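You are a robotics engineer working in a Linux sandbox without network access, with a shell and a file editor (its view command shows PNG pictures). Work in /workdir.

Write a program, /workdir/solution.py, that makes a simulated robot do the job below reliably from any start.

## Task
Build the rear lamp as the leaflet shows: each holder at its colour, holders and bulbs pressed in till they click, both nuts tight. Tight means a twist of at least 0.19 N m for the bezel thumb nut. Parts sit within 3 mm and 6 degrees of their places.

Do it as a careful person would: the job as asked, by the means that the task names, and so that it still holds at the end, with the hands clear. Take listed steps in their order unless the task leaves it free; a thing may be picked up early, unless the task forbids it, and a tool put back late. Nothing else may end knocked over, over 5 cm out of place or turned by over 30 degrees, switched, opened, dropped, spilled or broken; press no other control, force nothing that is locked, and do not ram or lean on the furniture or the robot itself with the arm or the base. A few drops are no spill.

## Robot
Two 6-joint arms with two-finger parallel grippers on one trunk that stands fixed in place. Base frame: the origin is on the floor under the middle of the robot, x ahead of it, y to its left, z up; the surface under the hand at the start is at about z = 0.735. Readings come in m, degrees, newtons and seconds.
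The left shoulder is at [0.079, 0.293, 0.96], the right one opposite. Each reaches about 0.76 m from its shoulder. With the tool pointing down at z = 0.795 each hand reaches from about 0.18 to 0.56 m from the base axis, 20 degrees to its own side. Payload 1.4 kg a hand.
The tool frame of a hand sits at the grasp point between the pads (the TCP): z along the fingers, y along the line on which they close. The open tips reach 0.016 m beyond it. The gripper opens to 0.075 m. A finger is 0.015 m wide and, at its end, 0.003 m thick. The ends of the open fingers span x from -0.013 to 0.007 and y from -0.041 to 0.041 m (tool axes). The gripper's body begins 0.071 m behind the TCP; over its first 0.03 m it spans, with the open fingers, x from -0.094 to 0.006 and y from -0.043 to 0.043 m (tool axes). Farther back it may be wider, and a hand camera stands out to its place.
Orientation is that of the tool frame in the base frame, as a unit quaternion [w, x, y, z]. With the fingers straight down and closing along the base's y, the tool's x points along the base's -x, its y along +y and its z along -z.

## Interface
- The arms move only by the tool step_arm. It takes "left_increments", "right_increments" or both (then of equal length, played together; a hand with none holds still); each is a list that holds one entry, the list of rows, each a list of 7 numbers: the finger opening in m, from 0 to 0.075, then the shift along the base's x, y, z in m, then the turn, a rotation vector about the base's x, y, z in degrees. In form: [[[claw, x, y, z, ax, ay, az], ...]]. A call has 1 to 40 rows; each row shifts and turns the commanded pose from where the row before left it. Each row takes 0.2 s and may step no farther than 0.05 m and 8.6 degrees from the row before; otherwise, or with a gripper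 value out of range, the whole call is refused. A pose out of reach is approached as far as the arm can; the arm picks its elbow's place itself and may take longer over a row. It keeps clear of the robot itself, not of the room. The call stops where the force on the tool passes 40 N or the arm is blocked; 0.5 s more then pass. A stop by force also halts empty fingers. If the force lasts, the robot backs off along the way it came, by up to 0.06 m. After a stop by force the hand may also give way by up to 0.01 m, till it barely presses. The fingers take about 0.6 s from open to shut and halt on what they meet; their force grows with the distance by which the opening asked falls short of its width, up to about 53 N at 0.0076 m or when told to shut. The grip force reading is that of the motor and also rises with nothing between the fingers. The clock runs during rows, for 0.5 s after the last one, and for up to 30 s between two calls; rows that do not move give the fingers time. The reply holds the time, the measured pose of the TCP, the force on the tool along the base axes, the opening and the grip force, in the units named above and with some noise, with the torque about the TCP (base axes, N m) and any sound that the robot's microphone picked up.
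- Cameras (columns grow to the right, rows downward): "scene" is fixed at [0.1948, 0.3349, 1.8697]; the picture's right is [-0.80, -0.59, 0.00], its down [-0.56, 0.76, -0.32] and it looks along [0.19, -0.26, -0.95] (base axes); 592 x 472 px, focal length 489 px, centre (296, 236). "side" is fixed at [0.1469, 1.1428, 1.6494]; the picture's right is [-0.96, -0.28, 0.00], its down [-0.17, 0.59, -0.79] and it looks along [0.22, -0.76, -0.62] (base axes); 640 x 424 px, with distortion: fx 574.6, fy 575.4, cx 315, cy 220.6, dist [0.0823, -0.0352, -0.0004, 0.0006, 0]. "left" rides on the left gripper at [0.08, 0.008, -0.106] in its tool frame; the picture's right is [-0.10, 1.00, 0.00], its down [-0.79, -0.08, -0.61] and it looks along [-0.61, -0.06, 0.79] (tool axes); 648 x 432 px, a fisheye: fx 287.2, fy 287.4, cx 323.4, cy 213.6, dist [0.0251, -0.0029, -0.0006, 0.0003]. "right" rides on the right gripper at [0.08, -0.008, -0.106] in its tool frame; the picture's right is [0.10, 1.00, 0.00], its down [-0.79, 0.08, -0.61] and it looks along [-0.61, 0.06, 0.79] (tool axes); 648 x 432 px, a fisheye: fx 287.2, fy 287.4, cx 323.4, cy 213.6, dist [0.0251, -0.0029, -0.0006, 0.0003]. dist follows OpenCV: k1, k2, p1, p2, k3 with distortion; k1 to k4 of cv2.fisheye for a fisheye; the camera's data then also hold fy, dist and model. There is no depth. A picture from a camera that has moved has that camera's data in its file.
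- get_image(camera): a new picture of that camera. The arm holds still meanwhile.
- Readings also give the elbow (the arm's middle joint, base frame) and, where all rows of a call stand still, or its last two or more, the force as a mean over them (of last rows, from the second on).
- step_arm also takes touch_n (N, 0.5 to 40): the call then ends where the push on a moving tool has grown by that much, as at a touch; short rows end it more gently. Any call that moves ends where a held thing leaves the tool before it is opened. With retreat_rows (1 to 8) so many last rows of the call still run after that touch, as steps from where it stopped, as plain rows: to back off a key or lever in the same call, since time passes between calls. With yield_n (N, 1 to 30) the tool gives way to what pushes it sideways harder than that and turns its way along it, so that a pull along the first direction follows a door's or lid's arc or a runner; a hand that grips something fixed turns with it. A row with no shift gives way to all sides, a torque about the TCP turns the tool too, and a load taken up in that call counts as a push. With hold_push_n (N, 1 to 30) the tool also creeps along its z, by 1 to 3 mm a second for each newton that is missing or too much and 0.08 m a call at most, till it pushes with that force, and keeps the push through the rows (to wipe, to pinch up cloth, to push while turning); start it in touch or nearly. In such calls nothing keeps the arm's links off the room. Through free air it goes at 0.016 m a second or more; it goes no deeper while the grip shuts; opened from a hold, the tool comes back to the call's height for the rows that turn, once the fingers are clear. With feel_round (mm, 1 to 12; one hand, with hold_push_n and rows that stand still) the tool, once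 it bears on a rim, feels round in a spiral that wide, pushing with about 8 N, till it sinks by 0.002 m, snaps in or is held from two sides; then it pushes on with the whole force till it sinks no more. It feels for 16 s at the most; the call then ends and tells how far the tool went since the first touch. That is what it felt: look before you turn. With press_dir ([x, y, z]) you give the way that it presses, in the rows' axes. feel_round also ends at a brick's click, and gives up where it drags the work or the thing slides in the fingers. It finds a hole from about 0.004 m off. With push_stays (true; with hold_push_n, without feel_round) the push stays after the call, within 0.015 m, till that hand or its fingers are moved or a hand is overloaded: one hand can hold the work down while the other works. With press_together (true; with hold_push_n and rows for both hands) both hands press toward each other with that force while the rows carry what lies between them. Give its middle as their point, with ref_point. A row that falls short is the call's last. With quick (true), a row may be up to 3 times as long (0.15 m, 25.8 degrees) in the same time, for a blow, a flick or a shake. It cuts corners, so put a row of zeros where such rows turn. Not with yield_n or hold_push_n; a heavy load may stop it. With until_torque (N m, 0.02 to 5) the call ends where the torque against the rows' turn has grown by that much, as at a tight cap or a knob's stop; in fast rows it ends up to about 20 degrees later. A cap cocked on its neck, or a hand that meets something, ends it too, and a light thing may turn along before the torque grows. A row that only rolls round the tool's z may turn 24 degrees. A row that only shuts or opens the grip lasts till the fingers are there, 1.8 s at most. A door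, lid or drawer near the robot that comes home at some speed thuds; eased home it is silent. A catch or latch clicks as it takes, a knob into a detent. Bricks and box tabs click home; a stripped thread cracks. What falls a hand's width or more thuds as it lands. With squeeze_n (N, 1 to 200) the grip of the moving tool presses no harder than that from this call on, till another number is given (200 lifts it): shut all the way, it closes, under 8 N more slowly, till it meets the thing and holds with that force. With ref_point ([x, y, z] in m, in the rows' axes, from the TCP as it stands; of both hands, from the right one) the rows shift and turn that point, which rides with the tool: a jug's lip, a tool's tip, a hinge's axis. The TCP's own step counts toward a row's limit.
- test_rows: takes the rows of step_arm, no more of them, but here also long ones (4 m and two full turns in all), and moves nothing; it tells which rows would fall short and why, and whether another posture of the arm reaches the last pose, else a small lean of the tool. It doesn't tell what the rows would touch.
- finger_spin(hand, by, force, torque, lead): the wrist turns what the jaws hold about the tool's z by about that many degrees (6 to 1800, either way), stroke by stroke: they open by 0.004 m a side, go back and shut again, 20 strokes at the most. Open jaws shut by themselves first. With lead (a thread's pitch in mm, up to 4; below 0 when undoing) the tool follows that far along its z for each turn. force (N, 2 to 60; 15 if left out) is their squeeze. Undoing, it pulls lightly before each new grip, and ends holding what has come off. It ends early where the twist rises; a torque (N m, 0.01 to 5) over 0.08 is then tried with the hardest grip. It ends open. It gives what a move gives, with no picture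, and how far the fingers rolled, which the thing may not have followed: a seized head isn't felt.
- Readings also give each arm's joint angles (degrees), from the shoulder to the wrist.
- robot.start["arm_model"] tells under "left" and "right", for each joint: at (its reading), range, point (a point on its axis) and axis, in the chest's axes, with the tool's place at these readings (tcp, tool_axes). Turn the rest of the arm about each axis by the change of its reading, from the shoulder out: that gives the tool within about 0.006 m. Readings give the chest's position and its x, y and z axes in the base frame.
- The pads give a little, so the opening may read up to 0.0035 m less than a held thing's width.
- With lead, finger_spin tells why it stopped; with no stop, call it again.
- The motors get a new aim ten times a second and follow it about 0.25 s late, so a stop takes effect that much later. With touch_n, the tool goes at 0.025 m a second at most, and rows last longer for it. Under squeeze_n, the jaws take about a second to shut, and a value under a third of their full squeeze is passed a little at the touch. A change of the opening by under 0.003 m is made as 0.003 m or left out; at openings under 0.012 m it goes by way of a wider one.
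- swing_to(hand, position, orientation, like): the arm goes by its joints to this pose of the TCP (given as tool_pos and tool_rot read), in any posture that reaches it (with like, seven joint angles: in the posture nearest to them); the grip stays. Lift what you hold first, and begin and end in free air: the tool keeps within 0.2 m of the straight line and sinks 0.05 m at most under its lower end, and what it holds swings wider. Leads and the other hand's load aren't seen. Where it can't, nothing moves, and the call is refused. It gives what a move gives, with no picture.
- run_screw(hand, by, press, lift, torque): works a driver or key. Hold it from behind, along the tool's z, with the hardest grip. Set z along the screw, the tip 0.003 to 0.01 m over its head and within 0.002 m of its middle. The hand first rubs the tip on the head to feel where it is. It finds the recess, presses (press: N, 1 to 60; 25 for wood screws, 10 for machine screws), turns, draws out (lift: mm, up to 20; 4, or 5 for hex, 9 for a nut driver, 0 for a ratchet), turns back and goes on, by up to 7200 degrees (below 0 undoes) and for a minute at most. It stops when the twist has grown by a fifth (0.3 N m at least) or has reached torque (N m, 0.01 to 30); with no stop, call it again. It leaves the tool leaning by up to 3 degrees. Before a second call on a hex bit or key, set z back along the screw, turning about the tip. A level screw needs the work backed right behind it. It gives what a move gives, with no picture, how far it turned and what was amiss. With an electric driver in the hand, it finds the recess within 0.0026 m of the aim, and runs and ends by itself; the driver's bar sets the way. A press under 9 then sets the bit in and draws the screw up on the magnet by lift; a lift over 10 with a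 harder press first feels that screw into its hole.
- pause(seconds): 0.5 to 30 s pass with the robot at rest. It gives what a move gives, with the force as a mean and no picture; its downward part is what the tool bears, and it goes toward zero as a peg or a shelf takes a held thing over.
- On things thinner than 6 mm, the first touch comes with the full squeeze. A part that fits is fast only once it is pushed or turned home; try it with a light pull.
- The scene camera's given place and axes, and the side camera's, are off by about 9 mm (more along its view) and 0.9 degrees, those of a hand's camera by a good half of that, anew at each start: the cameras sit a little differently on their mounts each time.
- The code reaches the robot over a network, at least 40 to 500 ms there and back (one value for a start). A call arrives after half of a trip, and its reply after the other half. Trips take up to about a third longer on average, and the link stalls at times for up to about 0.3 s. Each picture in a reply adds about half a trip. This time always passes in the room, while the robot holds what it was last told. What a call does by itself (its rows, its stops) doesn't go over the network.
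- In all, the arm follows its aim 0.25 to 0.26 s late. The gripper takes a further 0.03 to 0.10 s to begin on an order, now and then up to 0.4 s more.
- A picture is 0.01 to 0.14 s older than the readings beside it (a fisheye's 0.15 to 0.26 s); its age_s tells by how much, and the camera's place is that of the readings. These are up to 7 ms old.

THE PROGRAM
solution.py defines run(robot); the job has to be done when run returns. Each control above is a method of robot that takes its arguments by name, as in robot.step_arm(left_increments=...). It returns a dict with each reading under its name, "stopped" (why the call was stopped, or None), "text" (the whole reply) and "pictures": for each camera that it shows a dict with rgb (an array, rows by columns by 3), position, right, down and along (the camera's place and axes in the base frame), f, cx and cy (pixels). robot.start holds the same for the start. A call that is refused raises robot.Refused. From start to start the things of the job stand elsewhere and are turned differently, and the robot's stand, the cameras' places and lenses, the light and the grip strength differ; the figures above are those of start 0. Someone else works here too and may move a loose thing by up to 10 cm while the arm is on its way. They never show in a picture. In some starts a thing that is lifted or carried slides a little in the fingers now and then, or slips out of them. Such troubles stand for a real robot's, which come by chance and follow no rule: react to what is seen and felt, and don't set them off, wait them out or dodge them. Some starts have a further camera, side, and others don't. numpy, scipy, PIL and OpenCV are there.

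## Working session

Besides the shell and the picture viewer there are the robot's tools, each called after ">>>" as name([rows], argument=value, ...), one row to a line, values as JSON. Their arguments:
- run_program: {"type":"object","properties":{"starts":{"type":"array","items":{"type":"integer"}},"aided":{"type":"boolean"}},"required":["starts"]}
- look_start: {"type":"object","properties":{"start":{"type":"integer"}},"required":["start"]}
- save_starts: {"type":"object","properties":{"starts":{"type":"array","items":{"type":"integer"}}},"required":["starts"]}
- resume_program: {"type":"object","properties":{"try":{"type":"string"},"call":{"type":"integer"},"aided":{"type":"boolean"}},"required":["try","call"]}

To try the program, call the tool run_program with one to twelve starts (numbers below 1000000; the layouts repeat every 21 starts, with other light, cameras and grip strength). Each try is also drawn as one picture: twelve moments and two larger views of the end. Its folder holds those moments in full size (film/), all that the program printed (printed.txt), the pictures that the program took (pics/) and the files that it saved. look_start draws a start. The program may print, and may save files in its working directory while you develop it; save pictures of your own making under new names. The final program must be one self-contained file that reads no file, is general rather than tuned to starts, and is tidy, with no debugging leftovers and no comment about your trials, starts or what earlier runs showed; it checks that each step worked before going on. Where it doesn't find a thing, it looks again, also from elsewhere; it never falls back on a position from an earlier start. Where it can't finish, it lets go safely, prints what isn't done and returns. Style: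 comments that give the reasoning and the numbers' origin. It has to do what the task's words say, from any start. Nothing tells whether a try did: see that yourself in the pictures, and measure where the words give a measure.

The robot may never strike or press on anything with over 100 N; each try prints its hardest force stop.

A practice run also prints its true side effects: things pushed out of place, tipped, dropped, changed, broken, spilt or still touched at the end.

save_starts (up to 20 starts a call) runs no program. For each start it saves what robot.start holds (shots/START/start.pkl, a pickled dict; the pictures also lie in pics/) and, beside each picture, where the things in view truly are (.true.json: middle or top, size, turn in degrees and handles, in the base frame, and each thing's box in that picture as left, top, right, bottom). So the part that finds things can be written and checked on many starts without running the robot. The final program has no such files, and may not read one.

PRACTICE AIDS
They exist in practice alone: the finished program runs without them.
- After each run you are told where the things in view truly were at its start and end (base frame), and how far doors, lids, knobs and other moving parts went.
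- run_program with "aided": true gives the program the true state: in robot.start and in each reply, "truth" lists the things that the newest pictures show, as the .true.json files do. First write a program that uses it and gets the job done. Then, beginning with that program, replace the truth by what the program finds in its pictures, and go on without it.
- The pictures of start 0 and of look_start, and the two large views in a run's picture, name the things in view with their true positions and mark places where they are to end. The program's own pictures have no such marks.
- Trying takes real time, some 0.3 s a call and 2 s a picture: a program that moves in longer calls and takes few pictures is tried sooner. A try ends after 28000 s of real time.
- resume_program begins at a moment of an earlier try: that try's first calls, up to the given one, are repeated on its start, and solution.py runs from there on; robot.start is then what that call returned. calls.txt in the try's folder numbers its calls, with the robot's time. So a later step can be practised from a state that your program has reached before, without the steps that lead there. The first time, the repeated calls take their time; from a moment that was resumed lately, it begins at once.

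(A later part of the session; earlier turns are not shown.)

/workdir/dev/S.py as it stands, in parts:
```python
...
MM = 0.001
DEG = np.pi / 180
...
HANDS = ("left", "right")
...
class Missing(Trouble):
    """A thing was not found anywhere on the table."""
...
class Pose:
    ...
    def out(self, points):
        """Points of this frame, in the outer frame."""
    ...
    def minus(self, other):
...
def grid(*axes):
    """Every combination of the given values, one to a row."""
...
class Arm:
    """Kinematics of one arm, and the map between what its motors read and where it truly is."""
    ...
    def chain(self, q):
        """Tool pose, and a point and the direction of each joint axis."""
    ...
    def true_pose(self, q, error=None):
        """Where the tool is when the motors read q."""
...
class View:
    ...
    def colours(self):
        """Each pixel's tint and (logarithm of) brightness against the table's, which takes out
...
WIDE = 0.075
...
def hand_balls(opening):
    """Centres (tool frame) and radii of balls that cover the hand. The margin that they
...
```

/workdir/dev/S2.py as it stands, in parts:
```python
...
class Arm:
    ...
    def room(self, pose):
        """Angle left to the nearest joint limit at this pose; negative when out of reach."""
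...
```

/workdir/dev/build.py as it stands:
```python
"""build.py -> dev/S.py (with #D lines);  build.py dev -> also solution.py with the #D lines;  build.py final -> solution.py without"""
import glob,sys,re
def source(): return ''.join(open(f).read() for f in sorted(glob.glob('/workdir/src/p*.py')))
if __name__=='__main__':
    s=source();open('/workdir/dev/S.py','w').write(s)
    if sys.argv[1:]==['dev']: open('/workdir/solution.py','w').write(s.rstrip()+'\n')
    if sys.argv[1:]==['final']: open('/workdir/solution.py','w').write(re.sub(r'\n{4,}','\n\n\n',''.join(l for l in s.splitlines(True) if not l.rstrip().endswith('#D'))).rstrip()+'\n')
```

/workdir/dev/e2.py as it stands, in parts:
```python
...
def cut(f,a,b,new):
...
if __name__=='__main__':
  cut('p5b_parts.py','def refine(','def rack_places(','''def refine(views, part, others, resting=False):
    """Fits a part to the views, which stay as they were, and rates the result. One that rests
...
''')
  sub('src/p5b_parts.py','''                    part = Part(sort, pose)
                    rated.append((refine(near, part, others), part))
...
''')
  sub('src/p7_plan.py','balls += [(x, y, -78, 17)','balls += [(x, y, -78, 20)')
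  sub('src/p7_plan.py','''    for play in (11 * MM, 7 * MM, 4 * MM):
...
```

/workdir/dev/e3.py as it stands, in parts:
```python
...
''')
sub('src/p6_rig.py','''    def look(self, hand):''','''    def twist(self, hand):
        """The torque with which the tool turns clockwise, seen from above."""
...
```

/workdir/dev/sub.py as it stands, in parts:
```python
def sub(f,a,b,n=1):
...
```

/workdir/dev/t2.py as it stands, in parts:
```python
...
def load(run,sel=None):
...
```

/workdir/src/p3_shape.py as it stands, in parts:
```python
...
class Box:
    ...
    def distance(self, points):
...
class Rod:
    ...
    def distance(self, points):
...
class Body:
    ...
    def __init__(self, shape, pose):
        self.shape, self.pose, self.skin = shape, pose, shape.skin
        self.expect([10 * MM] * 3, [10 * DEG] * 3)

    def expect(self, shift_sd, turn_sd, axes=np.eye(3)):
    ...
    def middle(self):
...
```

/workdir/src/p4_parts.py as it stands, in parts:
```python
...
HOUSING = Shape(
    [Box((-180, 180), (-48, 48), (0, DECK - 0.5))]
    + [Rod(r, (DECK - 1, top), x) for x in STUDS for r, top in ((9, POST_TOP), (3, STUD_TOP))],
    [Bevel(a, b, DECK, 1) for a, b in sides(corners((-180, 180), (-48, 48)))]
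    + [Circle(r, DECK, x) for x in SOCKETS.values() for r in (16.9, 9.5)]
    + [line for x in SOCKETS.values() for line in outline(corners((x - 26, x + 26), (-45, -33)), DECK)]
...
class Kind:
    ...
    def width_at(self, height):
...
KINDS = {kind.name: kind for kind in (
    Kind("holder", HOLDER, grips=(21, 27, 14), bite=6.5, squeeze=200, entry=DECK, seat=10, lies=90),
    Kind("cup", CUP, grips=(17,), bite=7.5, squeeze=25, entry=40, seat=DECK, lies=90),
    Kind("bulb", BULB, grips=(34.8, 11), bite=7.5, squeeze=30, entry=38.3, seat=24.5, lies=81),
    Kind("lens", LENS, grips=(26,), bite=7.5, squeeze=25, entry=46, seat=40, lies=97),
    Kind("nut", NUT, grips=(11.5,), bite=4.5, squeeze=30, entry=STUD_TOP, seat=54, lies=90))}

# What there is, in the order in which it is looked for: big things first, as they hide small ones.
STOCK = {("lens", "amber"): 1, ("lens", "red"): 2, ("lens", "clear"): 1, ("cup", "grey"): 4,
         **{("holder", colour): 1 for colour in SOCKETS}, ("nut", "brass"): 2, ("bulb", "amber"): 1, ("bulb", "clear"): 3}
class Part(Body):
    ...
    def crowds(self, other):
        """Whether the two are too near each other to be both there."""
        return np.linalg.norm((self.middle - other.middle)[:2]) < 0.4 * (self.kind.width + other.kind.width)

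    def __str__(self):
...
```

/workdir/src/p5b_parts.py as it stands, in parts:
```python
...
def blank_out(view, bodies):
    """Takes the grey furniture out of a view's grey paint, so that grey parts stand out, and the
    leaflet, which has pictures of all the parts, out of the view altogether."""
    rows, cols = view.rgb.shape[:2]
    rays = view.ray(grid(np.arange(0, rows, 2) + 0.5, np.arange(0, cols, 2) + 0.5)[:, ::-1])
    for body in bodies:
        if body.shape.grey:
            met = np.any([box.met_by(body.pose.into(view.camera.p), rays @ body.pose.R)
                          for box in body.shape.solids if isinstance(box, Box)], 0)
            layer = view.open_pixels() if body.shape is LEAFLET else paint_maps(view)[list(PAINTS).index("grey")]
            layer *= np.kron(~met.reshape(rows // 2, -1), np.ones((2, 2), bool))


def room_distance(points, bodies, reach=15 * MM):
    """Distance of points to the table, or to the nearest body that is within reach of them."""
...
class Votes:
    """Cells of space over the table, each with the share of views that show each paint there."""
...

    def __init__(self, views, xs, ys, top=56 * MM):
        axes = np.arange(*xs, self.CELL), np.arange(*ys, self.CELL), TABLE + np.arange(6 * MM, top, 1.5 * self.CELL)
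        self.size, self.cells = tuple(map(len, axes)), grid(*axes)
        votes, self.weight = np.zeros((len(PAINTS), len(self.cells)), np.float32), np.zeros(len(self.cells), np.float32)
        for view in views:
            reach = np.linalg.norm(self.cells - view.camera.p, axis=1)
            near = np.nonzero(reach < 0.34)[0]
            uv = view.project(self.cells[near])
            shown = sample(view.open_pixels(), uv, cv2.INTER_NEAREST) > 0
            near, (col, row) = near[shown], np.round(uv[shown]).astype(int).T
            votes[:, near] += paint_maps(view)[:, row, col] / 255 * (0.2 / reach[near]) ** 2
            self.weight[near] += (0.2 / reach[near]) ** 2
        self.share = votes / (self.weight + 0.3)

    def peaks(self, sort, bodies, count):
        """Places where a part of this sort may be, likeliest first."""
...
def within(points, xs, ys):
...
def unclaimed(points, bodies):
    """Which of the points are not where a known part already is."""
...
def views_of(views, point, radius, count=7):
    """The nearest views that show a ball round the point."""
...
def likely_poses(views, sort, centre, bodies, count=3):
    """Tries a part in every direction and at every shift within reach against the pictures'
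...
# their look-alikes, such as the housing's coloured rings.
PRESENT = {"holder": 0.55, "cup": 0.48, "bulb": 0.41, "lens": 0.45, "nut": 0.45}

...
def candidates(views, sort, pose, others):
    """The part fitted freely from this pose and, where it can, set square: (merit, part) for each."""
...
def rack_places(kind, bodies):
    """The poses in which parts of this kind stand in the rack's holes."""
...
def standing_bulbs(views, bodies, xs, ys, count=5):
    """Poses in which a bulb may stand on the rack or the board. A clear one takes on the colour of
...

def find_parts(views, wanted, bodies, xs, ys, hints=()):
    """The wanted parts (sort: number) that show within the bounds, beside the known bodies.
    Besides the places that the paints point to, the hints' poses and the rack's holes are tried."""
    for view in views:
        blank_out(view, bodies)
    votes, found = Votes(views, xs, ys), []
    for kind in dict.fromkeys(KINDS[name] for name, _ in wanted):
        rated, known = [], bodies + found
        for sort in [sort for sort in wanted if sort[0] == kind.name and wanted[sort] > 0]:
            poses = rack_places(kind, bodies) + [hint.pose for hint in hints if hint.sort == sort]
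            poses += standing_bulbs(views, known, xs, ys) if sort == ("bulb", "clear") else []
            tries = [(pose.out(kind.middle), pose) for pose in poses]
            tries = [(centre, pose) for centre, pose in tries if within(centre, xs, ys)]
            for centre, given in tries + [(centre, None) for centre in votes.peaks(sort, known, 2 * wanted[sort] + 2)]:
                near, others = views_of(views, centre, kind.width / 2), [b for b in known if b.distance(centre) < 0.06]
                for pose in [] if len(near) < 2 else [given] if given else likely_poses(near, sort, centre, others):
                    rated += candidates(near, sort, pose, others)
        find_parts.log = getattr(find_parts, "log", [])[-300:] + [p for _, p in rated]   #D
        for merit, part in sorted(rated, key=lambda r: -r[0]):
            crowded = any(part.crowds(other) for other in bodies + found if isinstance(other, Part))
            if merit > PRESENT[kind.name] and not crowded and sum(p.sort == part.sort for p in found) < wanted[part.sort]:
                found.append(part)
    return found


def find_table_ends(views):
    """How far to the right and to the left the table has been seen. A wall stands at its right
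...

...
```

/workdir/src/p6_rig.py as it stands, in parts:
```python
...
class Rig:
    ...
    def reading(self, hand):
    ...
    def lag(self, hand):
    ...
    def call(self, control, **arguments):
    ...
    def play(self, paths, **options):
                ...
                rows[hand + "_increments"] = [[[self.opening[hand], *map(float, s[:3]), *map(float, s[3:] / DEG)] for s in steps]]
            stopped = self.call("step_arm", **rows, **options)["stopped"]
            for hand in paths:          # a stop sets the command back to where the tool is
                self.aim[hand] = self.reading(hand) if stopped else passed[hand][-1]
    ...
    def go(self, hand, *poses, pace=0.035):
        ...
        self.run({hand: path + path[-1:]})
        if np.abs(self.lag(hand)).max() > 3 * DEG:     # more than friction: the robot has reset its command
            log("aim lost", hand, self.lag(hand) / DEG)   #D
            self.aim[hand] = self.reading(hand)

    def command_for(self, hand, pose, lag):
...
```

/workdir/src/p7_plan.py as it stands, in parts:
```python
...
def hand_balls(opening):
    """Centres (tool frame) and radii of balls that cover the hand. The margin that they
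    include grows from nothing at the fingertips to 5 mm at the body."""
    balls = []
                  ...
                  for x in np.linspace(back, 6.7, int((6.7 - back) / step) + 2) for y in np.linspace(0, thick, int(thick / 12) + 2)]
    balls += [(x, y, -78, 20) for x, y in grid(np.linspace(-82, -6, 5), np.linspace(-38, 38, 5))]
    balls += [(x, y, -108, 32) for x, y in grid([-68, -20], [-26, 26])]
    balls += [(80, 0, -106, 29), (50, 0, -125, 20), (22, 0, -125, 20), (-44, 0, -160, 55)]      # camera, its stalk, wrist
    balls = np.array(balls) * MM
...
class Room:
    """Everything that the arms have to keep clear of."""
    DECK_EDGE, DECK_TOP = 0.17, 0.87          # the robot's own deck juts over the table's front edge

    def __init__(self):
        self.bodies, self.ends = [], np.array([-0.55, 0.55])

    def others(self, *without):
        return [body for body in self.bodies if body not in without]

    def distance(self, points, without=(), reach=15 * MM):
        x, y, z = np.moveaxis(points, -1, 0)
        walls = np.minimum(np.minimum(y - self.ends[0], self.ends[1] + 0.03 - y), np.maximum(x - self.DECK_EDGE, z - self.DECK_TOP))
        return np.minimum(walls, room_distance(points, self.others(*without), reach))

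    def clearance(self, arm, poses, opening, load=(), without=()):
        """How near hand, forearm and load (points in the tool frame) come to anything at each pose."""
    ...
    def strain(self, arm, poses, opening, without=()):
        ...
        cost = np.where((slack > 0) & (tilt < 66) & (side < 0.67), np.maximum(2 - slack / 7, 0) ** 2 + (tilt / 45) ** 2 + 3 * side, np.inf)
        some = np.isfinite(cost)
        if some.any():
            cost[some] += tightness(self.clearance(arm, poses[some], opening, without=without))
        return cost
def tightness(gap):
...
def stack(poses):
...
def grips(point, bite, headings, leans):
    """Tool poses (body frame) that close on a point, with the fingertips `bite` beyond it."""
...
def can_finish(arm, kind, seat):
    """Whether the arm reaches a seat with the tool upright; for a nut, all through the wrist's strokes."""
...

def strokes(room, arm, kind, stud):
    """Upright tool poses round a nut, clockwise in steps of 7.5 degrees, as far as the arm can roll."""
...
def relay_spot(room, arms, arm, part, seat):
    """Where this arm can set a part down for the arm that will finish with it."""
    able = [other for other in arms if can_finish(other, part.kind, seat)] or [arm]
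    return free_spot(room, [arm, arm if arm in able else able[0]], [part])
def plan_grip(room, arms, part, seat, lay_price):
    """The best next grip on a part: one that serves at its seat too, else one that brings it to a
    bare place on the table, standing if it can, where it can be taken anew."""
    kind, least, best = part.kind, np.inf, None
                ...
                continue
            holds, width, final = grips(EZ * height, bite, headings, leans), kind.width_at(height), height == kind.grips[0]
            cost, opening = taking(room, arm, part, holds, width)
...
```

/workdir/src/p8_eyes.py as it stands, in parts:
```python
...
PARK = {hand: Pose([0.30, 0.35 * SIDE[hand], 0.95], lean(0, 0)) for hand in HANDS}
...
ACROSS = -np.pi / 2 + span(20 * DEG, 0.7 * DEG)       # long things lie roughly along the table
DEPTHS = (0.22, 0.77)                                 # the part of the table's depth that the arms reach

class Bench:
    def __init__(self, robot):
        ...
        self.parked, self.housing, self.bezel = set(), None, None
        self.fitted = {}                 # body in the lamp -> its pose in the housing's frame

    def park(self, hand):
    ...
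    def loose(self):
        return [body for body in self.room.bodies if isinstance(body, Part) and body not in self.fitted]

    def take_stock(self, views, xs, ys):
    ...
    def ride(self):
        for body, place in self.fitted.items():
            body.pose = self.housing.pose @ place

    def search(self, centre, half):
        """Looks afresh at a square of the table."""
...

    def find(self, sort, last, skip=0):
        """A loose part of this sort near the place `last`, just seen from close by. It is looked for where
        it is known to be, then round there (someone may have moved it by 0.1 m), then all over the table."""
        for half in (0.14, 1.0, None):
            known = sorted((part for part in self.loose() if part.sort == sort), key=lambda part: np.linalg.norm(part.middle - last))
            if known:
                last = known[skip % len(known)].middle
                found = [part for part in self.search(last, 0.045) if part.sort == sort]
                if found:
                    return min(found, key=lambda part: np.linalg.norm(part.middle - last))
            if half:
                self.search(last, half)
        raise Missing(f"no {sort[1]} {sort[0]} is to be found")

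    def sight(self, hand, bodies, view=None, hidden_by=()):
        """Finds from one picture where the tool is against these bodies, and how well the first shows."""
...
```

```bash
cd /workdir/dev && cat > x10.py <<'E'
from x1 import *
import pickle,collections,re
D=pickle.load(open('/workdir/runs/028_start1/body.pkl','rb'));arm=Arm('right')
print(collections.Counter(re.sub(r'[\d.]+','',t)[:110] for q,t in D))
bad=np.array(['body' in t or 'itself' in t for q,t in D]);Q=np.array([q for q,t in D])
T,P,A=arm.chain(Q);c,r=hand_balls(WIDE);pts=T.out(c)
col=(np.hypot(pts[...,0]-0.06,pts[...,1]+0.3)-r).min(1);deck=(np.maximum(pts[...,0]-0.17,pts[...,2]-0.87)-r).min(1)
for k in np.nonzero(bad)[0][:25]: print((Q[k]/DEG).round(),(T.p[k]*1000).round(),'cam',(T[k].out([.08,0,-.106])*1000).round(),'wrist',(P[k,3]*1000).round(),round(col[k]*1000),round(deck[k]*1000),re.findall(r'short by [^;)]*',D[k][1]))
print(np.sort(col[~bad])[:20]*1000,np.sort(Q[~bad,2])[-20:]/DEG)
E
python3 x10.py
```

```text
Counter({'every row is in reach': 667, "right hand would fall short: row  (row : the arm would meet the robot's body; short by  m and  degrees; no cle": 22, "right hand would fall short: row  (row : the arm would meet the robot's body; short by  m and  degrees; anothe": 11})
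[-12. -42. 145.  62.  -4. -15.] [ 175. -326.  916.] cam [  82. -278.  996.] wrist [ 155. -321. 1159.] 2 29 ['short by 0.05 m and 10.0 degrees']
[ 37. -23. 149.  38. -12. -36.] [ 213. -195.  866.] cam [ 101. -194.  937.] wrist [ 179. -209. 1108.] 84 24 ['short by 0.111 m and 9.0 degrees']
[ 43. -50. 142.  49. -18. -22.] [ 218. -203.  968.] cam [  92. -235.  993.] wrist [ 109. -255. 1179.] 43 81 ['short by 0.073 m and 13.0 degrees']
[-65. -69. 160.  49.  27.  29.] [ 170. -405.  912.] cam [  52. -345.  924.] wrist [  68. -317. 1112.] 15 25 ['short by 0.031 m and 14.0 degrees']
[-37. -63. 155.  45. -18. -18.] [ 164. -428.  929.] cam [ 104. -311.  945.] wrist [  85. -319. 1131.] 16 43 ['short by 0.044 m and 29.0 degrees']
[ 14. -66. 152.  54. -24. -26.] [ 208. -316.  942.] cam [  85. -269.  958.] wrist [  79. -295. 1145.] 11 56 ['short by 0.056 m and 20.0 degrees']
[ 87. -39. 148.  48. -37. -57.] [ 141. -132.  920.] cam [  20. -182.  944.] wrist [  66. -194. 1140.] 82 34 ['short by 0.189 m and 27.0 degrees']
[-20. -48. 149.  61. -49. -66.] [ 145. -436.  942.] cam [ 154. -303.  946.] wrist [ 131. -325. 1151.] 45 47 ['short by 0.046 m and 36.0 degrees']
[ -3. -73. 158.  47. -24. -20.] [ 209. -362.  932.] cam [  98. -288.  933.] wrist [  65. -300. 1117.] 10 34 ['short by 0.043 m and 25.0 degrees']
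[-25. -39. 150.  60. -27. -70.] [ 158. -388.  892.] cam [ 173. -268.  947.] wrist [ 153. -343. 1132.] 57 5 ['short by 0.005 m and 3.0 degrees']
[ 75. -11. 143.  -6. -14. -11.] [185.  38. 926.] cam [113. -73. 920.] wrist [ 110. -115. 1100.] 201 21 ['short by 0.236 m and 37.0 degrees']
[-78.  -2. 138.  83.  21. -25.] [ 146. -334.  941.] cam [ 142. -350. 1073.] wrist [ 108. -519. 1088.] 42 50 ['short by 0.015 m and 10.0 degrees']
[ 14. -26. 156.  29. -15. -35.] [ 241. -274.  846.] cam [ 133. -227.  907.] wrist [ 186. -268. 1084.] 74 8 ['short by 0.072 m and 12.0 degrees']
[ 17.  -3. 141.  50.   1.  -5.] [ 188. -254.  851.] cam [ 126. -268.  967.] wrist [ 264. -237. 1082.] 44 1 ['short by 0.052 m and 3.0 degrees']
[ -0. -42. 161.  37.   6.  13.] [ 209. -292.  856.] cam [  95. -322.  917.] wrist [ 147. -300. 1092.] 12 6 ['short by 0.044 m and 7.0 degrees']
[ 27. -57. 153.  36.  -9.  -8.] [ 247. -227.  949.] cam [ 119. -261.  957.] wrist [ 103. -278. 1140.] 41 58 ['short by 0.066 m and 16.0 degrees']
[  -8.  -37.  140.   80.  -10. -102.] [ 171. -301.  931.] cam [ 205. -209. 1021.] wrist [ 171. -315. 1177.] 37 44 ['short by 0.015 m and 10.0 degrees']
[ 88.   3. 118.  56. -14.  97.] [151. -12. 925.] cam [ 202.   -9. 1047.] wrist [  68.  -26. 1149.] 213 38 ['short by 0.197 m and 77.0 degrees']
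[ 36. -25. 137.  64.  -1. -16.] [ 164. -213.  922.] cam [  81. -243. 1021.] wrist [ 188. -209. 1166.] 32 36 ['short by 0.056 m and 4.0 degrees']
[-12. -41. 148.  72.  23.  85.] [ 164. -299.  902.] cam [ 130. -408.  969.] wrist [ 155. -321. 1147.] 31 15 ['short by 0.044 m and 17.0 degrees']
[  5. -53. 159.  32. -17. -18.] [ 252. -319.  905.] cam [ 127. -276.  923.] wrist [ 120. -295. 1108.] 43 24 ['short by 0.046 m and 17.0 degrees']
[ -15.  -32.  144.   71.   -8. -106.] [ 190. -316.  903.] cam [ 240. -236.  996.] wrist [ 184. -334. 1148.] 52 17 ['short by 0.007 m and 5.0 degrees']
[ 25. -59. 161.  50. -41. -51.] [ 209. -322.  894.] cam [ 102. -243.  905.] wrist [ 101. -281. 1103.] 28 6 ['short by 0.073 m and 29.0 degrees']
[ 58. -24. 143.  73.  -9.  38.] [ 144. -266.  914.] cam [ 151. -315. 1037.] wrist [ 143. -167. 1135.] 36 27 ['short by 0.064 m and 28.0 degrees']
[ 53. -25. 154.  11.   2.   1.] [210. -94. 877.] cam [ 136. -200.  908.] wrist [ 143. -190. 1091.] 97 4 ['short by 0.134 m and 25.0 degrees']
[ 2.02 13.43 40.01 47.19 51.99 53.4  54.66 57.69 58.64 59.31 61.75 62.09 64.23 64.24 68.15 71.29 71.75 72.75 72.75 73.58] [151.08 151.13 151.45 151.52 151.55 151.95 152.53 152.66 153.45 154.27 154.57 154.71 155.74 156.24 156.28 158.44 159.69 160.44 162.68 166.73]
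```

```bash
cd /workdir && grep -h "out of reach" runs/01[3-9]*/out.txt runs/02*/out.txt | cut -c1-220 | sort | uniq -c; grep -h ">>" runs/01[3-9]*/out.txt runs/02*/out.txt | sed 's/^\[[0-9]*\] *//; s/[0-9.]\+/N/g' | cut -c1-150 | sort | uniq -c | sort -rn | head -20; cat dev/x4.py; tail -25 tmp/x4.out | cut -c1-200; ls tmp/data | head -30; du -sh tmp/data
```

```text
      1 [1285]    >> step_arm right hand out of reach, approached as far as the arm can: row 31 (row 31: the arm would meet the robot's body; short by 0.003 m and 1.0 degrees)
      1 [1286]    >> step_arm right hand out of reach, approached as far as the arm can: row 2 (row 2: the arm would meet the robot's body; short by 0.003 m and 1.0 degrees)
      1 [1287]    >> step_arm right hand out of reach, approached as far as the arm can: row 1 (row 1: the arm would meet the robot's body; short by 0.003 m and 1.0 degrees)
      1 [1288]    >> step_arm right hand out of reach, approached as far as the arm can: row 1 (row 1: the arm would meet the robot's body; short by 0.004 m and 1.0 degrees)
      1 [1351]    >> step_arm right hand out of reach, approached as far as the arm can: row 16 (row 16: joint 6 at its end (1 is at the shoulder); short by 0.017 m and 8.0 degrees)
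      2 [1351]    >> step_arm right hand out of reach, approached as far as the arm can: row 16 (row 16: joint 6 at its end (1 is at the shoulder); short by 0.018 m and 7.0 degrees)
      1 [1721]    >> step_arm right hand out of reach, approached as far as the arm can: row 1 (row 1: the arm would meet the robot's body; short by 0.006 m and 7.0 degrees)
     15 >> step_arm heard: snap
      5 >> step_arm right hand out of reach, approached as far as the arm can: row N (row N: the arm would meet the robot's body; short by N m and N degrees)
      4 >> finger_spin fingers rolled: N / strokes: N
      3 >> step_arm stopped in row N (right hand): the held thing left the tool; the commanded pose is now the measured one
      3 >> step_arm right hand out of reach, approached as far as the arm can: row N (row N: joint N at its end (N is at the shoulder); short by N m and N deg
      1 >> step_arm stopped in row N (right hand): the torque grew by the amount asked; the commanded pose is now the measured one
      1 >> step_arm stopped in row N (left hand): the torque grew by the amount asked; the commanded pose is now the measured one
      1 >> finger_spin fingers rolled: N / strokes: N / stopped: the wrist has no room to roll
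      1 >> finger_spin fingers rolled: N / strokes: N / stopped: the twist at the wrist rose to the torque asked for
      1 >> finger_spin fingers rolled: N / strokes: N / stopped: it turns too hard, or the strokes slip, at about N N m
from prep import *
for s in range(106,127):
    d=load(s);V=d['V'];B=d['B'];off=np.r_[(B[0].pose.p-d['T'][0]['centre'])[:2],0];find_parts.log=[]
    V=[v for v in V if v.q[2]>35*DEG and not (v.arm.hand=='right' and V.index(v)>41 and agreement([v],B[2])[0]<0.4)];ends=find_table_ends(V)
    import S;S.ALL=[];c0=S.candidates
    def c(*a):
        r=c0(*a);S.ALL+=[p for m,p in r];return r
    S.candidates=c;F=find_parts(V,STOCK,B,DEPTHS,ends+[0.02,-0.02]);S.candidates=c0
    o=[]
    for so in STOCK:
        tr=[p.merit for p in F if p.sort==so];fa=[(q.merit,q) for q in S.ALL if q.sort==so and not any(q.crowds(f) for f in F)]
        fa=max(fa,key=lambda x:x[0]) if fa else (0,None)
        o.append(f"{so[1][:2]}{so[0][0]} {min(tr+[9]):.2f}/{fa[0]:.2f}"+('H' if fa[1] and B[0].distance(fa[1].middle)<0.025 else ''))
    miss=[t['name'] for t in d['T'][1:] if 'bezel' not in t['name'] and min(np.linalg.norm(p.middle-off-t['centre']) for p in F)>0.012]
    print(s,len(F),' '.join(o),miss,flush=True)
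106 18 aml 0.91/0.30H rel 0.92/-0.01H cll 0.92/0.00 grc 0.86/0.00 orh 0.87/0.33H reh 0.92/0.40H blh 0.89/0.41H whh 1.00/0.16 brn 0.72/0.32H amb 0.73/0.34H clb 0.59/0.30 []
107 18 aml 0.92/0.29H rel 0.90/0.25 cll 0.95/0.00 grc 0.68/0.00 orh 0.84/0.35H reh 0.98/0.37H blh 0.90/0.43H whh 0.98/0.18 brn 0.82/0.29 amb 0.76/0.32H clb 0.55/0.26 []
108 18 aml 0.86/0.00 rel 0.93/0.29H cll 0.89/0.00 grc 0.77/-0.08 orh 0.86/0.30 reh 0.91/0.41H blh 0.95/0.44H whh 0.97/0.19 brn 0.77/0.36 amb 0.69/0.35H clb 0.51/0.24 []
109 18 aml 0.92/0.29H rel 0.97/0.23 cll 0.92/0.00 grc 0.82/0.51 orh 0.97/0.25 reh 0.92/0.42H blh 0.92/0.43H whh 0.99/0.17 brn 0.82/0.29 amb 0.73/0.29 clb 0.60/0.52 []
110 18 aml 0.92/0.30H rel 0.77/0.12 cll 0.84/0.00 grc 0.88/0.00 orh 0.87/0.39H reh 0.83/0.41H blh 0.90/0.47H whh 0.97/0.18 brn 0.84/0.23 amb 0.74/0.37H clb 0.62/0.21 []
111 18 aml 0.93/0.28H rel 0.95/-0.07H cll 0.87/0.00 grc 0.84/0.27H orh 0.81/0.36H reh 0.91/0.38H blh 0.88/0.43H whh 0.98/0.16 brn 0.71/0.30H amb 0.68/0.32H clb 0.54/0.27 []
112 18 aml 0.86/0.00 rel 0.80/0.14 cll 0.82/0.00 grc 0.85/0.45 orh 0.82/0.36H reh 0.79/0.39H blh 0.95/0.42H whh 0.97/0.43 brn 0.84/0.33 amb 0.75/0.32H clb 0.60/0.49 []
113 18 aml 0.81/0.00 rel 0.73/0.29H cll 0.86/0.00 grc 0.84/0.00 orh 0.92/0.28H reh 1.02/0.36H blh 0.91/0.38H whh 0.92/0.17 brn 0.81/0.24 amb 0.76/0.33H clb 0.59/0.42 []
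114 18 aml 0.97/0.27H rel 0.88/0.03H cll 0.94/0.00 grc 0.79/0.19 orh 0.98/0.39H reh 0.99/0.39H blh 0.91/0.45H whh 0.95/0.16 brn 0.76/0.28H amb 0.72/0.39H clb 0.55/0.34 []
115 18 aml 0.96/0.26 rel 0.95/-0.01H cll 0.90/0.00 grc 0.70/0.00 orh 0.81/0.35H reh 0.84/0.41H blh 1.03/0.45H whh 1.00/0.14 brn 0.62/0.31 amb 0.71/0.35H clb 0.52/0.21 []
116 18 aml 0.92/0.28H rel 0.86/0.01H cll 0.81/0.00 grc 0.81/0.00 orh 0.88/0.36H reh 0.87/0.37H blh 0.84/0.47H whh 0.99/0.17 brn 0.89/0.28 amb 0.74/0.35H clb 0.55/0.17 []
117 18 aml 0.94/0.27H rel 0.90/0.02H cll 0.90/0.00 grc 0.82/0.11H orh 0.96/0.39H reh 0.90/0.41H blh 0.84/0.45H whh 1.00/0.18 brn 0.87/0.30 amb 0.72/0.35H clb 0.56/0.31 []
118 18 aml 0.90/0.30 rel 0.84/0.28H cll 0.95/0.00 grc 0.68/0.21 orh 0.89/0.25 reh 0.93/0.24H blh 0.86/0.46H whh 0.99/0.52 brn 0.88/0.30H amb 0.76/0.36H clb 0.48/0.47 ['clear signal bulb']
119 18 aml 0.89/0.30H rel 0.87/0.04H cll 0.81/0.00 grc 0.85/0.00 orh 0.90/0.37H reh 0.96/0.37H blh 0.83/0.39H whh 0.91/0.18 brn 0.61/0.32 amb 0.71/0.33H clb 0.54/0.44H []
120 18 aml 0.93/0.29H rel 0.76/0.05H cll 0.91/0.00 grc 0.73/0.00 orh 0.86/0.42H reh 0.90/0.40H blh 1.05/0.42H whh 1.01/0.19 brn 0.77/0.33H amb 0.57/0.37H clb 0.60/0.45 []
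121 18 aml 0.92/0.27H rel 0.87/0.24 cll 0.84/0.00 grc 0.85/0.00 orh 0.82/0.32H reh 0.79/0.48 blh 0.73/0.41H whh 0.95/0.18 brn 0.59/0.22 amb 0.71/0.33H clb 0.49/0.28 []
122 18 aml 0.94/0.26 rel 0.94/-0.02H cll 0.86/0.00 grc 0.84/0.00 orh 1.00/0.35H reh 0.94/0.42H blh 0.89/0.47H whh 0.99/0.16 brn 0.88/0.23 amb 0.76/0.34H clb 0.57/0.20 []
123 18 aml 0.87/0.26H rel 0.85/0.08 cll 0.94/0.00 grc 0.87/0.04 orh 0.74/0.26 reh 0.89/0.40H blh 0.90/0.44H whh 1.00/0.20 brn 0.83/0.27H amb 0.72/0.36H clb 0.66/0.24 []
124 18 aml 0.92/0.13H rel 0.95/0.29H cll 0.90/0.00 grc 0.83/0.00 orh 0.95/0.37H reh 0.90/0.38H blh 0.92/0.43H whh 1.01/0.17 brn 0.71/0.24 amb 0.80/0.36H clb 0.62/0.27 []
125 17 aml 0.98/0.29H rel 0.91/0.15 cll 0.87/0.00 grc 0.63/0.41 orh 1.00/0.35H reh 0.93/0.39H blh 0.92/0.46H whh 0.99/0.45 brn 0.79/0.32H amb 0.75/0.37H clb 0.55/0.43 []
126 18 aml 0.94/0.30H rel 0.94/0.26H cll 0.74/0.00 grc 0.77/0.00 orh 0.67/0.37H reh 0.87/0.25H blh 0.95/0.38H whh 0.98/0.19 brn 0.89/0.27 amb 0.74/0.29H clb 0.65/0.48 []
106.pkl
107.pkl
108.pkl
109.pkl
110.pkl
111.pkl
112.pkl
113.pkl
114.pkl
115.pkl
116.pkl
117.pkl
118.pkl
119.pkl
120.pkl
121.pkl
122.pkl
123.pkl
124.pkl
125.pkl
126.pkl
F106.pkl
F107.pkl
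F108.pkl
F109.pkl
F110.pkl
F111.pkl
F112.pkl
F113.pkl
F114.pkl
515M	tmp/data
```

```bash
cd /workdir && python3 - <<'E'
import json,glob
for s in range(21):
    T={}
    for k in (s,s+21):
        for f in glob.glob(f'shots/{k}/pics/*.true.json'):
            d=json.load(open(f));d=d['things'] if isinstance(d,dict) else d
            for t in d: T[(t['name'],round(t['centre'][0],2),round(t['centre'][1],2))]=t
    H=[t for t in T.values() if 'housing' in t['name']][:1];B=[t for t in T.values() if t['name']=='lamp bezel'][:1]
    P=[t for t in T.values() if any(w in t['name'] for w in('holder','bulb','cup','lens','nut')) and 'board' not in t['name']]
    print(s,[(t['centre'][:2],t['yaw']) for t in H+B],'near:',[(t['name'],t['centre'][:2]) for t in P if t['centre'][0]<0.40 and abs(t['centre'][1])<0.25],'far:',[(t['name'],t['centre'][:2],t['tilt']) for t in P if t['centre'][0]>0.70])
E
```

```text
0 [([0.45, 0.015], -90.0), ([0.578, -0.002], -83.0)] near: [] far: []
1 [([0.481, 0.084], -90.0), ([0.637, 0.052], -88.0)] near: [] far: [('reflector cup', [0.732, 0.328], 0)]
2 [([0.424, -0.096], -101.0), ([0.565, -0.089], -92.0)] near: [] far: []
3 [([0.5, 0.115], -90.0), ([0.633, 0.128], -86.0)] near: [] far: []
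4 [([0.497, 0.083], -92.0), ([0.625, 0.056], -87.0)] near: [] far: []
5 [([0.461, 0.051], -86.0), ([0.572, 0.056], -90.0)] near: [('orange bulb holder', [0.366, -0.249])] far: []
6 [([0.497, 0.084], -91.0), ([0.61, 0.075], -88.0)] near: [] far: [('red lens', [0.718, 0.422], 0)]
7 [([0.456, 0.132], -92.0), ([0.57, 0.115], -90.0)] near: [('orange bulb holder', [0.365, -0.165])] far: []
8 [([0.445, -0.031], 97.0), ([0.596, -0.029], -90.0)] near: [] far: []
9 [([0.474, 0.066], -86.0), ([0.617, 0.064], -89.0)] near: [] far: [('red lens', [0.75, 0.372], 0)]
10 [([0.506, 0.014], -88.0), ([0.636, 0.002], -82.0)] near: [('orange bulb holder', [0.397, -0.19])] far: []
11 [([0.509, 0.056], -95.0), ([0.62, 0.065], -90.0)] near: [] far: [('red lens', [0.74, 0.377], 0)]
12 [([0.483, 0.057], -87.0), ([0.62, 0.052], -90.0)] near: [] far: [('clear lens', [0.707, 0.421], 0)]
13 [([0.511, 0.08], -88.0), ([0.631, 0.093], -87.0)] near: [] far: []
14 [([0.45, 0.065], -90.0), ([0.594, 0.048], -88.0)] near: [] far: []
15 [([0.45, 0.015], -90.0), ([0.594, -0.006], -90.0)] near: [] far: []
16 [([0.466, 0.013], -94.0), ([0.614, 0.001], -93.0)] near: [] far: []
17 [([0.47, 0.052], -84.0), ([0.615, 0.054], -89.0)] near: [] far: [('clear lens', [0.725, 0.301], 0)]
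18 [([0.465, 0.133], -92.0), ([0.584, 0.099], -88.0)] near: [] far: []
19 [([0.455, -0.037], -92.0), ([0.577, -0.022], -84.0)] near: [] far: []
20 [([0.488, 0.06], -87.0), ([0.614, 0.1], -88.0)] near: [] far: []
```

```bash
cd /workdir && cp -r src tmp/src_bak_028 && cat > dev/e4.py <<'E'
from e2 import *
# ---- hand model, robot's trunk, shunned poses
sub('src/p7_plan.py','''    """Centres (tool frame) and radii of balls that cover the hand. The margin that they
    include grows from nothing at the fingertips to 5 mm at the body."""''','''    """Centres (tool frame) and radii of balls that cover the hand, as measured by touching the table
    at many leans. The margin that they include grows from nothing at the fingertips to a few mm."""''')
sub('src/p7_plan.py','''    balls += [(x, y, -78, 20) for x, y in grid(np.linspace(-82, -6, 5), np.linspace(-38, 38, 5))]''','''    balls += [(x, y, -78 - x / 14, 21) for x, y in grid(np.linspace(-84, -6, 5), np.linspace(-38, 38, 5))]''')
sub('src/p7_plan.py','''    balls += [(80, 0, -106, 29), (50, 0, -125, 20), (22, 0, -125, 20), (-44, 0, -160, 55)]      # camera, its stalk, wrist''','''    balls += [(84, y, -116, 20) for y in (-16, 0, 16)] + [(50, 0, -125, 20), (22, 0, -125, 20)]       # camera and its stalk
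    balls += [(-44, 0, -160, 55)]                                                                   # wrist''')
sub('src/p7_plan.py','''    DECK_EDGE, DECK_TOP = 0.17, 0.87          # the robot's own deck juts over the table's front edge

    def __init__(self):
        self.bodies, self.ends = [], np.array([-0.55, 0.55])
''','''    DECK_EDGE, DECK_TOP = 0.17, 0.87          # the robot's own deck juts over the table's front edge
    TRUNK_EDGE, TRUNK_TOP = 0.15, 1.02        # nearer to its trunk, test_rows refuses poses

    def __init__(self):
        self.bodies, self.ends = [], np.array([-0.55, 0.55])
        self.shunned = []                     # tool poses at which the present step has gone wrong
''')
sub('src/p7_plan.py','''        walls = np.minimum(np.minimum(y - self.ends[0], self.ends[1] + 0.03 - y), np.maximum(x - self.DECK_EDGE, z - self.DECK_TOP))
        return np.minimum(walls, room_distance(points, self.others(*without), reach))''','''        walls = np.minimum(y - self.ends[0], self.ends[1] + 0.03 - y)
        robot = np.minimum(np.maximum(x - self.DECK_EDGE, z - self.DECK_TOP), np.maximum(x - self.TRUNK_EDGE, z - self.TRUNK_TOP))
        return np.minimum(np.minimum(walls, robot), room_distance(points, self.others(*without), reach))''')
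sub('src/p7_plan.py','''        some = np.isfinite(cost)
        if some.any():
            cost[some] += tightness(self.clearance''','''        for pose in self.shunned:
            cost += 4 * (np.linalg.norm(poses.p - pose.p, axis=1) < 0.06) * np.exp(-np.sum((poses.R - pose.R) ** 2, (1, 2)) / 0.2)
        some = np.isfinite(cost)
        if some.any():
            cost[some] += tightness(self.clearance''')
sub('src/p7_plan.py','''    able = [other for other in arms if can_finish(other, part.kind, seat)] or [arm]''','''    able = [other for other in arms if seat and can_finish(other, part.kind, seat)] or [arm]''')
sub('src/p7_plan.py','''kind.width_at(height), height == kind.grips[0]''','''kind.width_at(height), bool(seat) and height == kind.grips[0]''')
sub('src/p7_plan.py','def strokes(room, arm, kind, stud):','def stroke_round(arm, kind, stud):')
sub('src/p7_plan.py','''    """The best next grip on a part: one that serves at its seat too, else one that brings it to a
    bare place on the table, standing if it can, where it can be taken anew."""''','''    """The best next grip on a part: one that serves at its seat (if any) too, else one that brings it
    to a bare place on the table, standing if it can, where it can be taken anew."""''')
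# ---- rig
sub('src/p6_rig.py','''            stopped = self.call("step_arm", **rows, **options)["stopped"]
''','''            reply = self.call("step_arm", **rows, **options)
            stopped = reply["stopped"] or ("out of reach" if "out of reach" in reply["text"] else None)
''')
sub('src/p6_rig.py','''        if np.abs(self.lag(hand)).max() > 3 * DEG:     # more than friction: the robot has reset its command
            log("aim lost", hand, self.lag(hand) / DEG)   #D
            self.aim[hand] = self.reading(hand)
''','''        if np.abs(self.aim[hand].minus(self.reading(hand)) / s6).max() > 14: log("AIM OFF", hand, self.aim[hand].minus(self.reading(hand)) / s6)   #D
''')
# ---- bodies know their place in the lamp
sub('src/p3_shape.py','''        self.shape, self.pose, self.skin = shape, pose, shape.skin
''','''        self.shape, self.pose, self.skin = shape, pose, shape.skin
        self.place = None                # its pose in the housing's frame, once it has been put in
''')
# ---- finder
sub('src/p5b_parts.py','''    """Takes the grey furniture out of a view's grey paint, so that grey parts stand out, and the
    leaflet, which has pictures of all the parts, out of the view altogether."""
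    rows, cols = view.rgb.shape[:2]
''','''    """Takes the grey furniture out of a view's grey paint, so that grey parts stand out, and the
    leaflet, which has pictures of all the parts, out of the view altogether. What is bright on the
    dark housing stays, as it may be a part that lies there."""
    rows, cols = view.rgb.shape[:2]
    bright = cv2.dilate(np.uint8(view.colours()[..., 2] > 0), np.ones((5, 5))) > 0
''')
sub('src/p5b_parts.py','''            layer *= np.kron(~met.reshape(rows // 2, -1), np.ones((2, 2), bool))''','''            layer *= np.kron(~met.reshape(rows // 2, -1), np.ones((2, 2), bool)) | (bright & (body.shape is HOUSING))''')
cut('p5b_parts.py','def find_parts(','def find_table_ends(','''def leads(views, votes, sort, count, bodies, xs, ys, hints):
    """Where a part of this sort is worth looking for: its middle, and its pose if that can be guessed."""
    kind, hints = KINDS[sort[0]], [hint for hint in hints if hint.sort == sort]
    poses = rack_places(kind, bodies) + [hint.pose for hint in hints]
    poses += standing_bulbs(views, bodies, xs, ys) if sort == ("bulb", "clear") else []
    places = votes.peaks(sort, bodies, 2 * count + 2) + [hint.middle for hint in hints if not unclaimed(hint.middle[None], bodies)[0]]
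    found = [(pose.out(kind.middle), pose) for pose in poses] + [(centre, None) for centre in places]
    return [(centre, pose) for centre, pose in found if within(centre, xs, ys)]


def find_parts(views, wanted, bodies, xs, ys, hints=()):
    """The wanted parts (sort: number) that show within the bounds, beside the known bodies.
    Big things come first, as they hide small ones; kinds that look alike compete for a place."""
    for view in views:
        blank_out(view, bodies)
    piled = any(body.place and within(body.middle, xs, ys) for body in bodies)
    votes, found = Votes(views, xs, ys, (96 if piled else 56) * MM), []
    for kinds in (("lens", "cup"), ("holder",), ("nut",), ("bulb",)):
        rated, known = [], bodies + found
        for sort in [sort for sort in wanted if sort[0] in kinds and wanted[sort] > 0]:
            for centre, given in leads(views, votes, sort, wanted[sort], known, xs, ys, hints):
                near, others = views_of(views, centre, KINDS[sort[0]].width / 2), [b for b in known if b.distance(centre) < 0.06]
                for pose in [] if len(near) < 2 else [given] if given else likely_poses(near, sort, centre, others):
                    rated += candidates(near, sort, pose, others)
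        find_parts.log = getattr(find_parts, "log", [])[-300:] + [p for _, p in rated]   #D
        for merit, part in sorted(rated, key=lambda r: -r[0]):
            crowded = any(part.crowds(other) for other in bodies + found if isinstance(other, Part))
            if merit > PRESENT[part.kind.name] and not crowded and sum(p.sort == part.sort for p in found) < wanted[part.sort]:
                found.append(part)
    return found


''')
sub('src/p5b_parts.py','def __init__(self, views, xs, ys, top=56 * MM):','def __init__(self, views, xs, ys, top):')
sub('src/p5b_parts.py','''PRESENT = {"holder": 0.55, "cup": 0.48, "bulb": 0.41, "lens": 0.45, "nut": 0.45}''','''PRESENT = {"holder": 0.55, "cup": 0.5, "bulb": 0.41, "lens": 0.53, "nut": 0.45}''')
sub('src/p4_parts.py','''# What there is, in the order in which it is looked for: big things first, as they hide small ones.
''','')
sub('src/p4_parts.py','''        """Whether the two are too near each other to be both there."""
        return np.linalg.norm((self.middle - other.middle)[:2]) < 0.4 * (self.kind.width + other.kind.width)
''','''        """Whether the two are too near each other to be both there. Only in the lamp do parts stack."""
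        stacked = other.place and other.kind.seat < self.kind.seat
        return not stacked and np.linalg.norm((self.middle - other.middle)[:2]) < 0.4 * (self.kind.width + other.kind.width)
''')
# ---- bench
sub('src/p8_eyes.py','''        self.fitted = {}                 # body in the lamp -> its pose in the housing's frame
''','')
sub('src/p8_eyes.py','''isinstance(body, Part) and body not in self.fitted]
''','''isinstance(body, Part) and not body.place]

    def fitted(self):
        return [body for body in self.room.bodies if body.place]
''')
sub('src/p8_eyes.py','''        for body, place in self.fitted.items():
            body.pose = self.housing.pose @ place
''','''        for body in self.fitted():
            body.pose = self.housing.pose @ body.place
''')
sub('src/p8_eyes.py','DEPTHS = (0.22, 0.77) ','DEPTHS = (0.16, 0.79) ')
cut('p8_eyes.py','    def find(self, sort','    def sight(','''    def find(self, sort, last, skip=0):
        """A loose part of this sort near the place `last`, just seen from close by. It is looked for where
        it is known to be, then round there (someone may have moved it by 0.1 m), then all over the table."""
        for half in (0.14, 0.14, 1.0, None):
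            known = sorted((part for part in self.loose() if part.sort == sort), key=lambda part: np.linalg.norm(part.middle - last))
            if known:
                last = known[0 if self.housing.distance(known[0].middle) < 0.05 else skip % len(known)].middle
                found = [part for part in self.search(last, 0.045) if part.sort == sort]
                if found:
                    return min(found, key=lambda part: np.linalg.norm(part.middle - last))
            if half and (known or half > 0.5):
                self.search(last, half)
        raise Missing(f"no {sort[1]} {sort[0]} is to be found")

''')
E
cd dev && python3 e4.py && cat > x10.py <<'E'
from x1 import *
import pickle
D=pickle.load(open('/workdir/runs/028_start1/body.pkl','rb'));arm=Arm('right');room=Room();room.ends=np.array([-.7,.7])
bad=np.array(['body' in t or 'itself' in t for q,t in D]);Q=np.array([q for q,t in D])
c=room.clearance(arm,arm.true_pose(Q),WIDE);print(np.sort(c[bad])[-8:]*1000,(c[~bad]>0).mean())
print([room.clearance(Arm(h),stack([PARK[h]]),WIDE) for h in HANDS])
E
python3 x10.py
```

```text
[-51.13 -50.74 -48.03 -47.39 -42.72 -37.24 -35.19 -22.6 ] 0.6821589205397302
[array([0.02]), array([0.02])]
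```

```bash
cd /workdir && sed -i 's/TRUNK_EDGE, TRUNK_TOP = 0.15, 1.02 /TRUNK_EDGE, TRUNK_TOP = 0.14, 1.02 /' src/p7_plan.py; grep -h -B4 -A2 "heard: snap" runs/023*/out.txt runs/017*/out.txt | cut -c1-120 | head -64
```

```text
[300]    hover 0 [ 0.3  -0.81 -0.31]
[301]    push 18.00 0 -> [1.36 1.1  3.55 0.1  0.08 0.41] [-1.28 -1.17  0.47] 
[302]    push 13.00 9 -> [ 0.75 -1.86  0.26 -0.8  -0.03  0.41] [0.02 0.27 8.12] 
[303]    push 10.00 10 -> [ 1.   -1.7   1.86 -0.7  -0.07  0.41] [-0.95 -1.18 10.31] 
[304]    >> step_arm heard: snap
[304]    push 10.00 15 -> [ 0.37 -2.23 -3.01 -0.96  0.16  0.41] [-1.54 -0.18 12.46] 
[305]    push 6.99 0 -> [ 0.77  1.81  2.87  0.19  0.17 -0.  ] [-0.14 -0.07  0.47] 
--
[447]    hover 1 [-0.07  0.    1.45]
[448]    push 18.01 0 -> [ 0.6   0.56  1.24  0.09 -0.28 -0.01] [0.45 0.59 0.61] 
[449]    push 13.01 9 -> [ 0.67 -0.09 -0.06  0.09 -0.28 -0.01] [-1.33 -1.84  7.81] 
[450]    push 10.01 10 -> [ 0.52 -0.33  1.95  0.09 -0.28 -0.01] [-0.7  -0.91  9.55] 
[451]    >> step_arm heard: snap
[451]    push 10.01 15 -> [ 0.07 -0.25 -2.66 -0.07 -0.25 -0.01] [ 0.13 -0.23 15.23] 
[452]    push 7.35 0 -> [ 0.75 -0.39  2.22 -0.02 -0.15  0.  ] [-0.35  0.45  1.05] 
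--
[311]    push 18.00 0 -> [ 0.67  0.61  3.03  0.27 -0.07 -0.05] [0.24 0.2  0.2 ] 
[312]    push 13.00 9 -> [-0.12 -0.28  0.13  0.27 -0.07  0.07] [-0.8  -0.17  7.61] 
[313]    push 10.00 10 -> [-0.04 -0.04  2.17  0.31  0.16  0.06] [-0.86 -2.19 10.03] 
[314]    push 10.00 15 -> [-0.6  -0.01  0.25  0.42  0.14  0.06] [ 0.67  0.11 14.75] 
[315]    >> step_arm heard: snap
[315]    push 10.00 20 -> [-1.82  0.2  -4.32  0.34  0.38  0.16] [-0.95  0.23 18.1 ] 
[316]    push 5.68 0 -> [ 0.8   1.16  3.89  0.24  0.08 -0.12] [-1.04 -1.67  1.82] 
--
[384]    push 18.00 0 -> [ 0.87  2.05  3.49  0.2  -0.27 -0.05] [ 0.43  0.35 -0.12] 
[385]    push 13.00 9 -> [ 0.18  0.3   1.79  0.25 -0.37  0.06] [-0.21 -0.1   8.21] 
[386]    push 10.00 10 -> [ 0.19  0.21  4.49  0.25 -0.37  0.06] [ 0.07 -0.02  9.37] 
[387]    push 10.00 15 -> [ 0.72 -0.03  2.65  0.04 -0.1   0.15] [-0.77 -1.32 14.4 ] 
[388]    >> step_arm heard: snap
[388]    push 10.00 20 -> [ 0.22 -0.13 -1.77 -0.07 -0.15  0.15] [-1.11 -2.14 17.41] 
[389]    push 8.23 0 -> [-0.03  0.17  2.89  0.14 -0.06  0.05] [-1.21 -2.5  -0.26] 
--
[451]    hover 1 [-0.01  0.41 -0.33]
[452]    push 18.00 0 -> [ 0.07  1.03  1.29  0.21 -0.29 -0.03] [1.24 1.21 0.05] 
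[453]    push 13.00 9 -> [ 0.06  1.56  0.57  0.2  -0.29 -0.03] [ 0.29 -0.17  7.85] 
[454]    push 10.00 10 -> [ 0.02  0.82  2.47  0.2  -0.29 -0.03] [-0.19 -0.86  9.48] 
[455]    >> step_arm heard: snap
[455]    push 10.00 15 -> [-0.47  0.73 -2.22 -0.02 -0.03 -0.04] [-0.63 -0.92 13.29] 
[456]    push 7.78 0 -> [ 0.52 -0.32  2.09 -0.06 -0.14  0.01] [0.7  0.53 1.61] 
--
[490]    push 18.00 0 -> [ 1.01  1.19  1.23  0.29 -0.29 -0.06] [0.25 0.4  0.45] 
[491]    push 13.00 9 -> [-1.4   1.47  1.    0.33  0.29 -0.08] [-0.96 -0.45  8.99] 
[492]    push 10.00 10 -> [-1.31  1.22  3.32  0.35  0.39 -0.2 ] [-2.03 -1.1  12.52] 
[493]    push 10.00 15 -> [-2.13  1.6   2.02  0.37  0.5  -0.23] [-1.25 -1.2  16.56] 
[494]    >> step_arm heard: snap
[494]    push 10.00 20 -> [-2.35  1.43 -2.21  0.48  0.47 -0.34] [ 0.15 -0.06 17.71] 
[495]    push 7.80 0 -> [ 2.33 -0.21  1.9  -0.19 -0.65  0.13] [0.2  0.65 3.08] 
--
[682]    push 36.30 0 -> [ 1.04  1.73  4.    0.28 -0.33  0.06] [-0.32 -0.54  0.09] 
[683]    push 31.30 2 -> [ 0.02  1.07 -1.94 -0.09 -0.03  0.27] [-0.27  0.39  0.54] 
[684]    push 24.50 10 -> [-0.65  0.23 -1.53 -0.1   0.07  0.15] [-0.7  -1.15  8.81] 
[685]    push 24.50 15 -> [-0.8   0.22 -2.71 -0.12  0.19  0.15] [ 0.58  1.23 13.95] 
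[686]    >> step_arm heard: snap
[686]    push 24.50 20 -> [-1.12  0.42 -4.8  -0.24  0.28  0.26] [-0.65 -2.45 18.26] 
[687]    push 19.70 0 -> [0.3  1.4  3.91 0.09 0.24 0.1 ] [-0.18 -1.29  0.47] 
--
[778] shut 23.60 of 24.00 26.40 [ 0.55  0.36  0.    0.11  0.01 -0.09]
[779]    push 24.51 10 -> [-2.06  0.09  0.4   0.31  0.27  0.1 ] [ 0.76 -0.2  10.72] 
[780]    push 24.51 15 -> [-2.83  0.32 -0.37  0.22  0.4  -0.13] [-0.02  0.15 14.84] 
[781]    push 24.51 20 -> [-3.87  0.36 -1.54  0.28  0.61 -0.17] [-0.42 -0.6  18.73] 
[782]    >> step_arm heard: snap
[782]    push 24.51 25 -> [-4.13  0.02 -3.3   0.35  0.83 -0.18] [-0.54  0.17 23.02] 
[783]    push 21.21 0 -> [ 3.44 -0.67  3.77  0.14 -0.74 -0.19] [-0.82 -0.05  2.05] 
--
```

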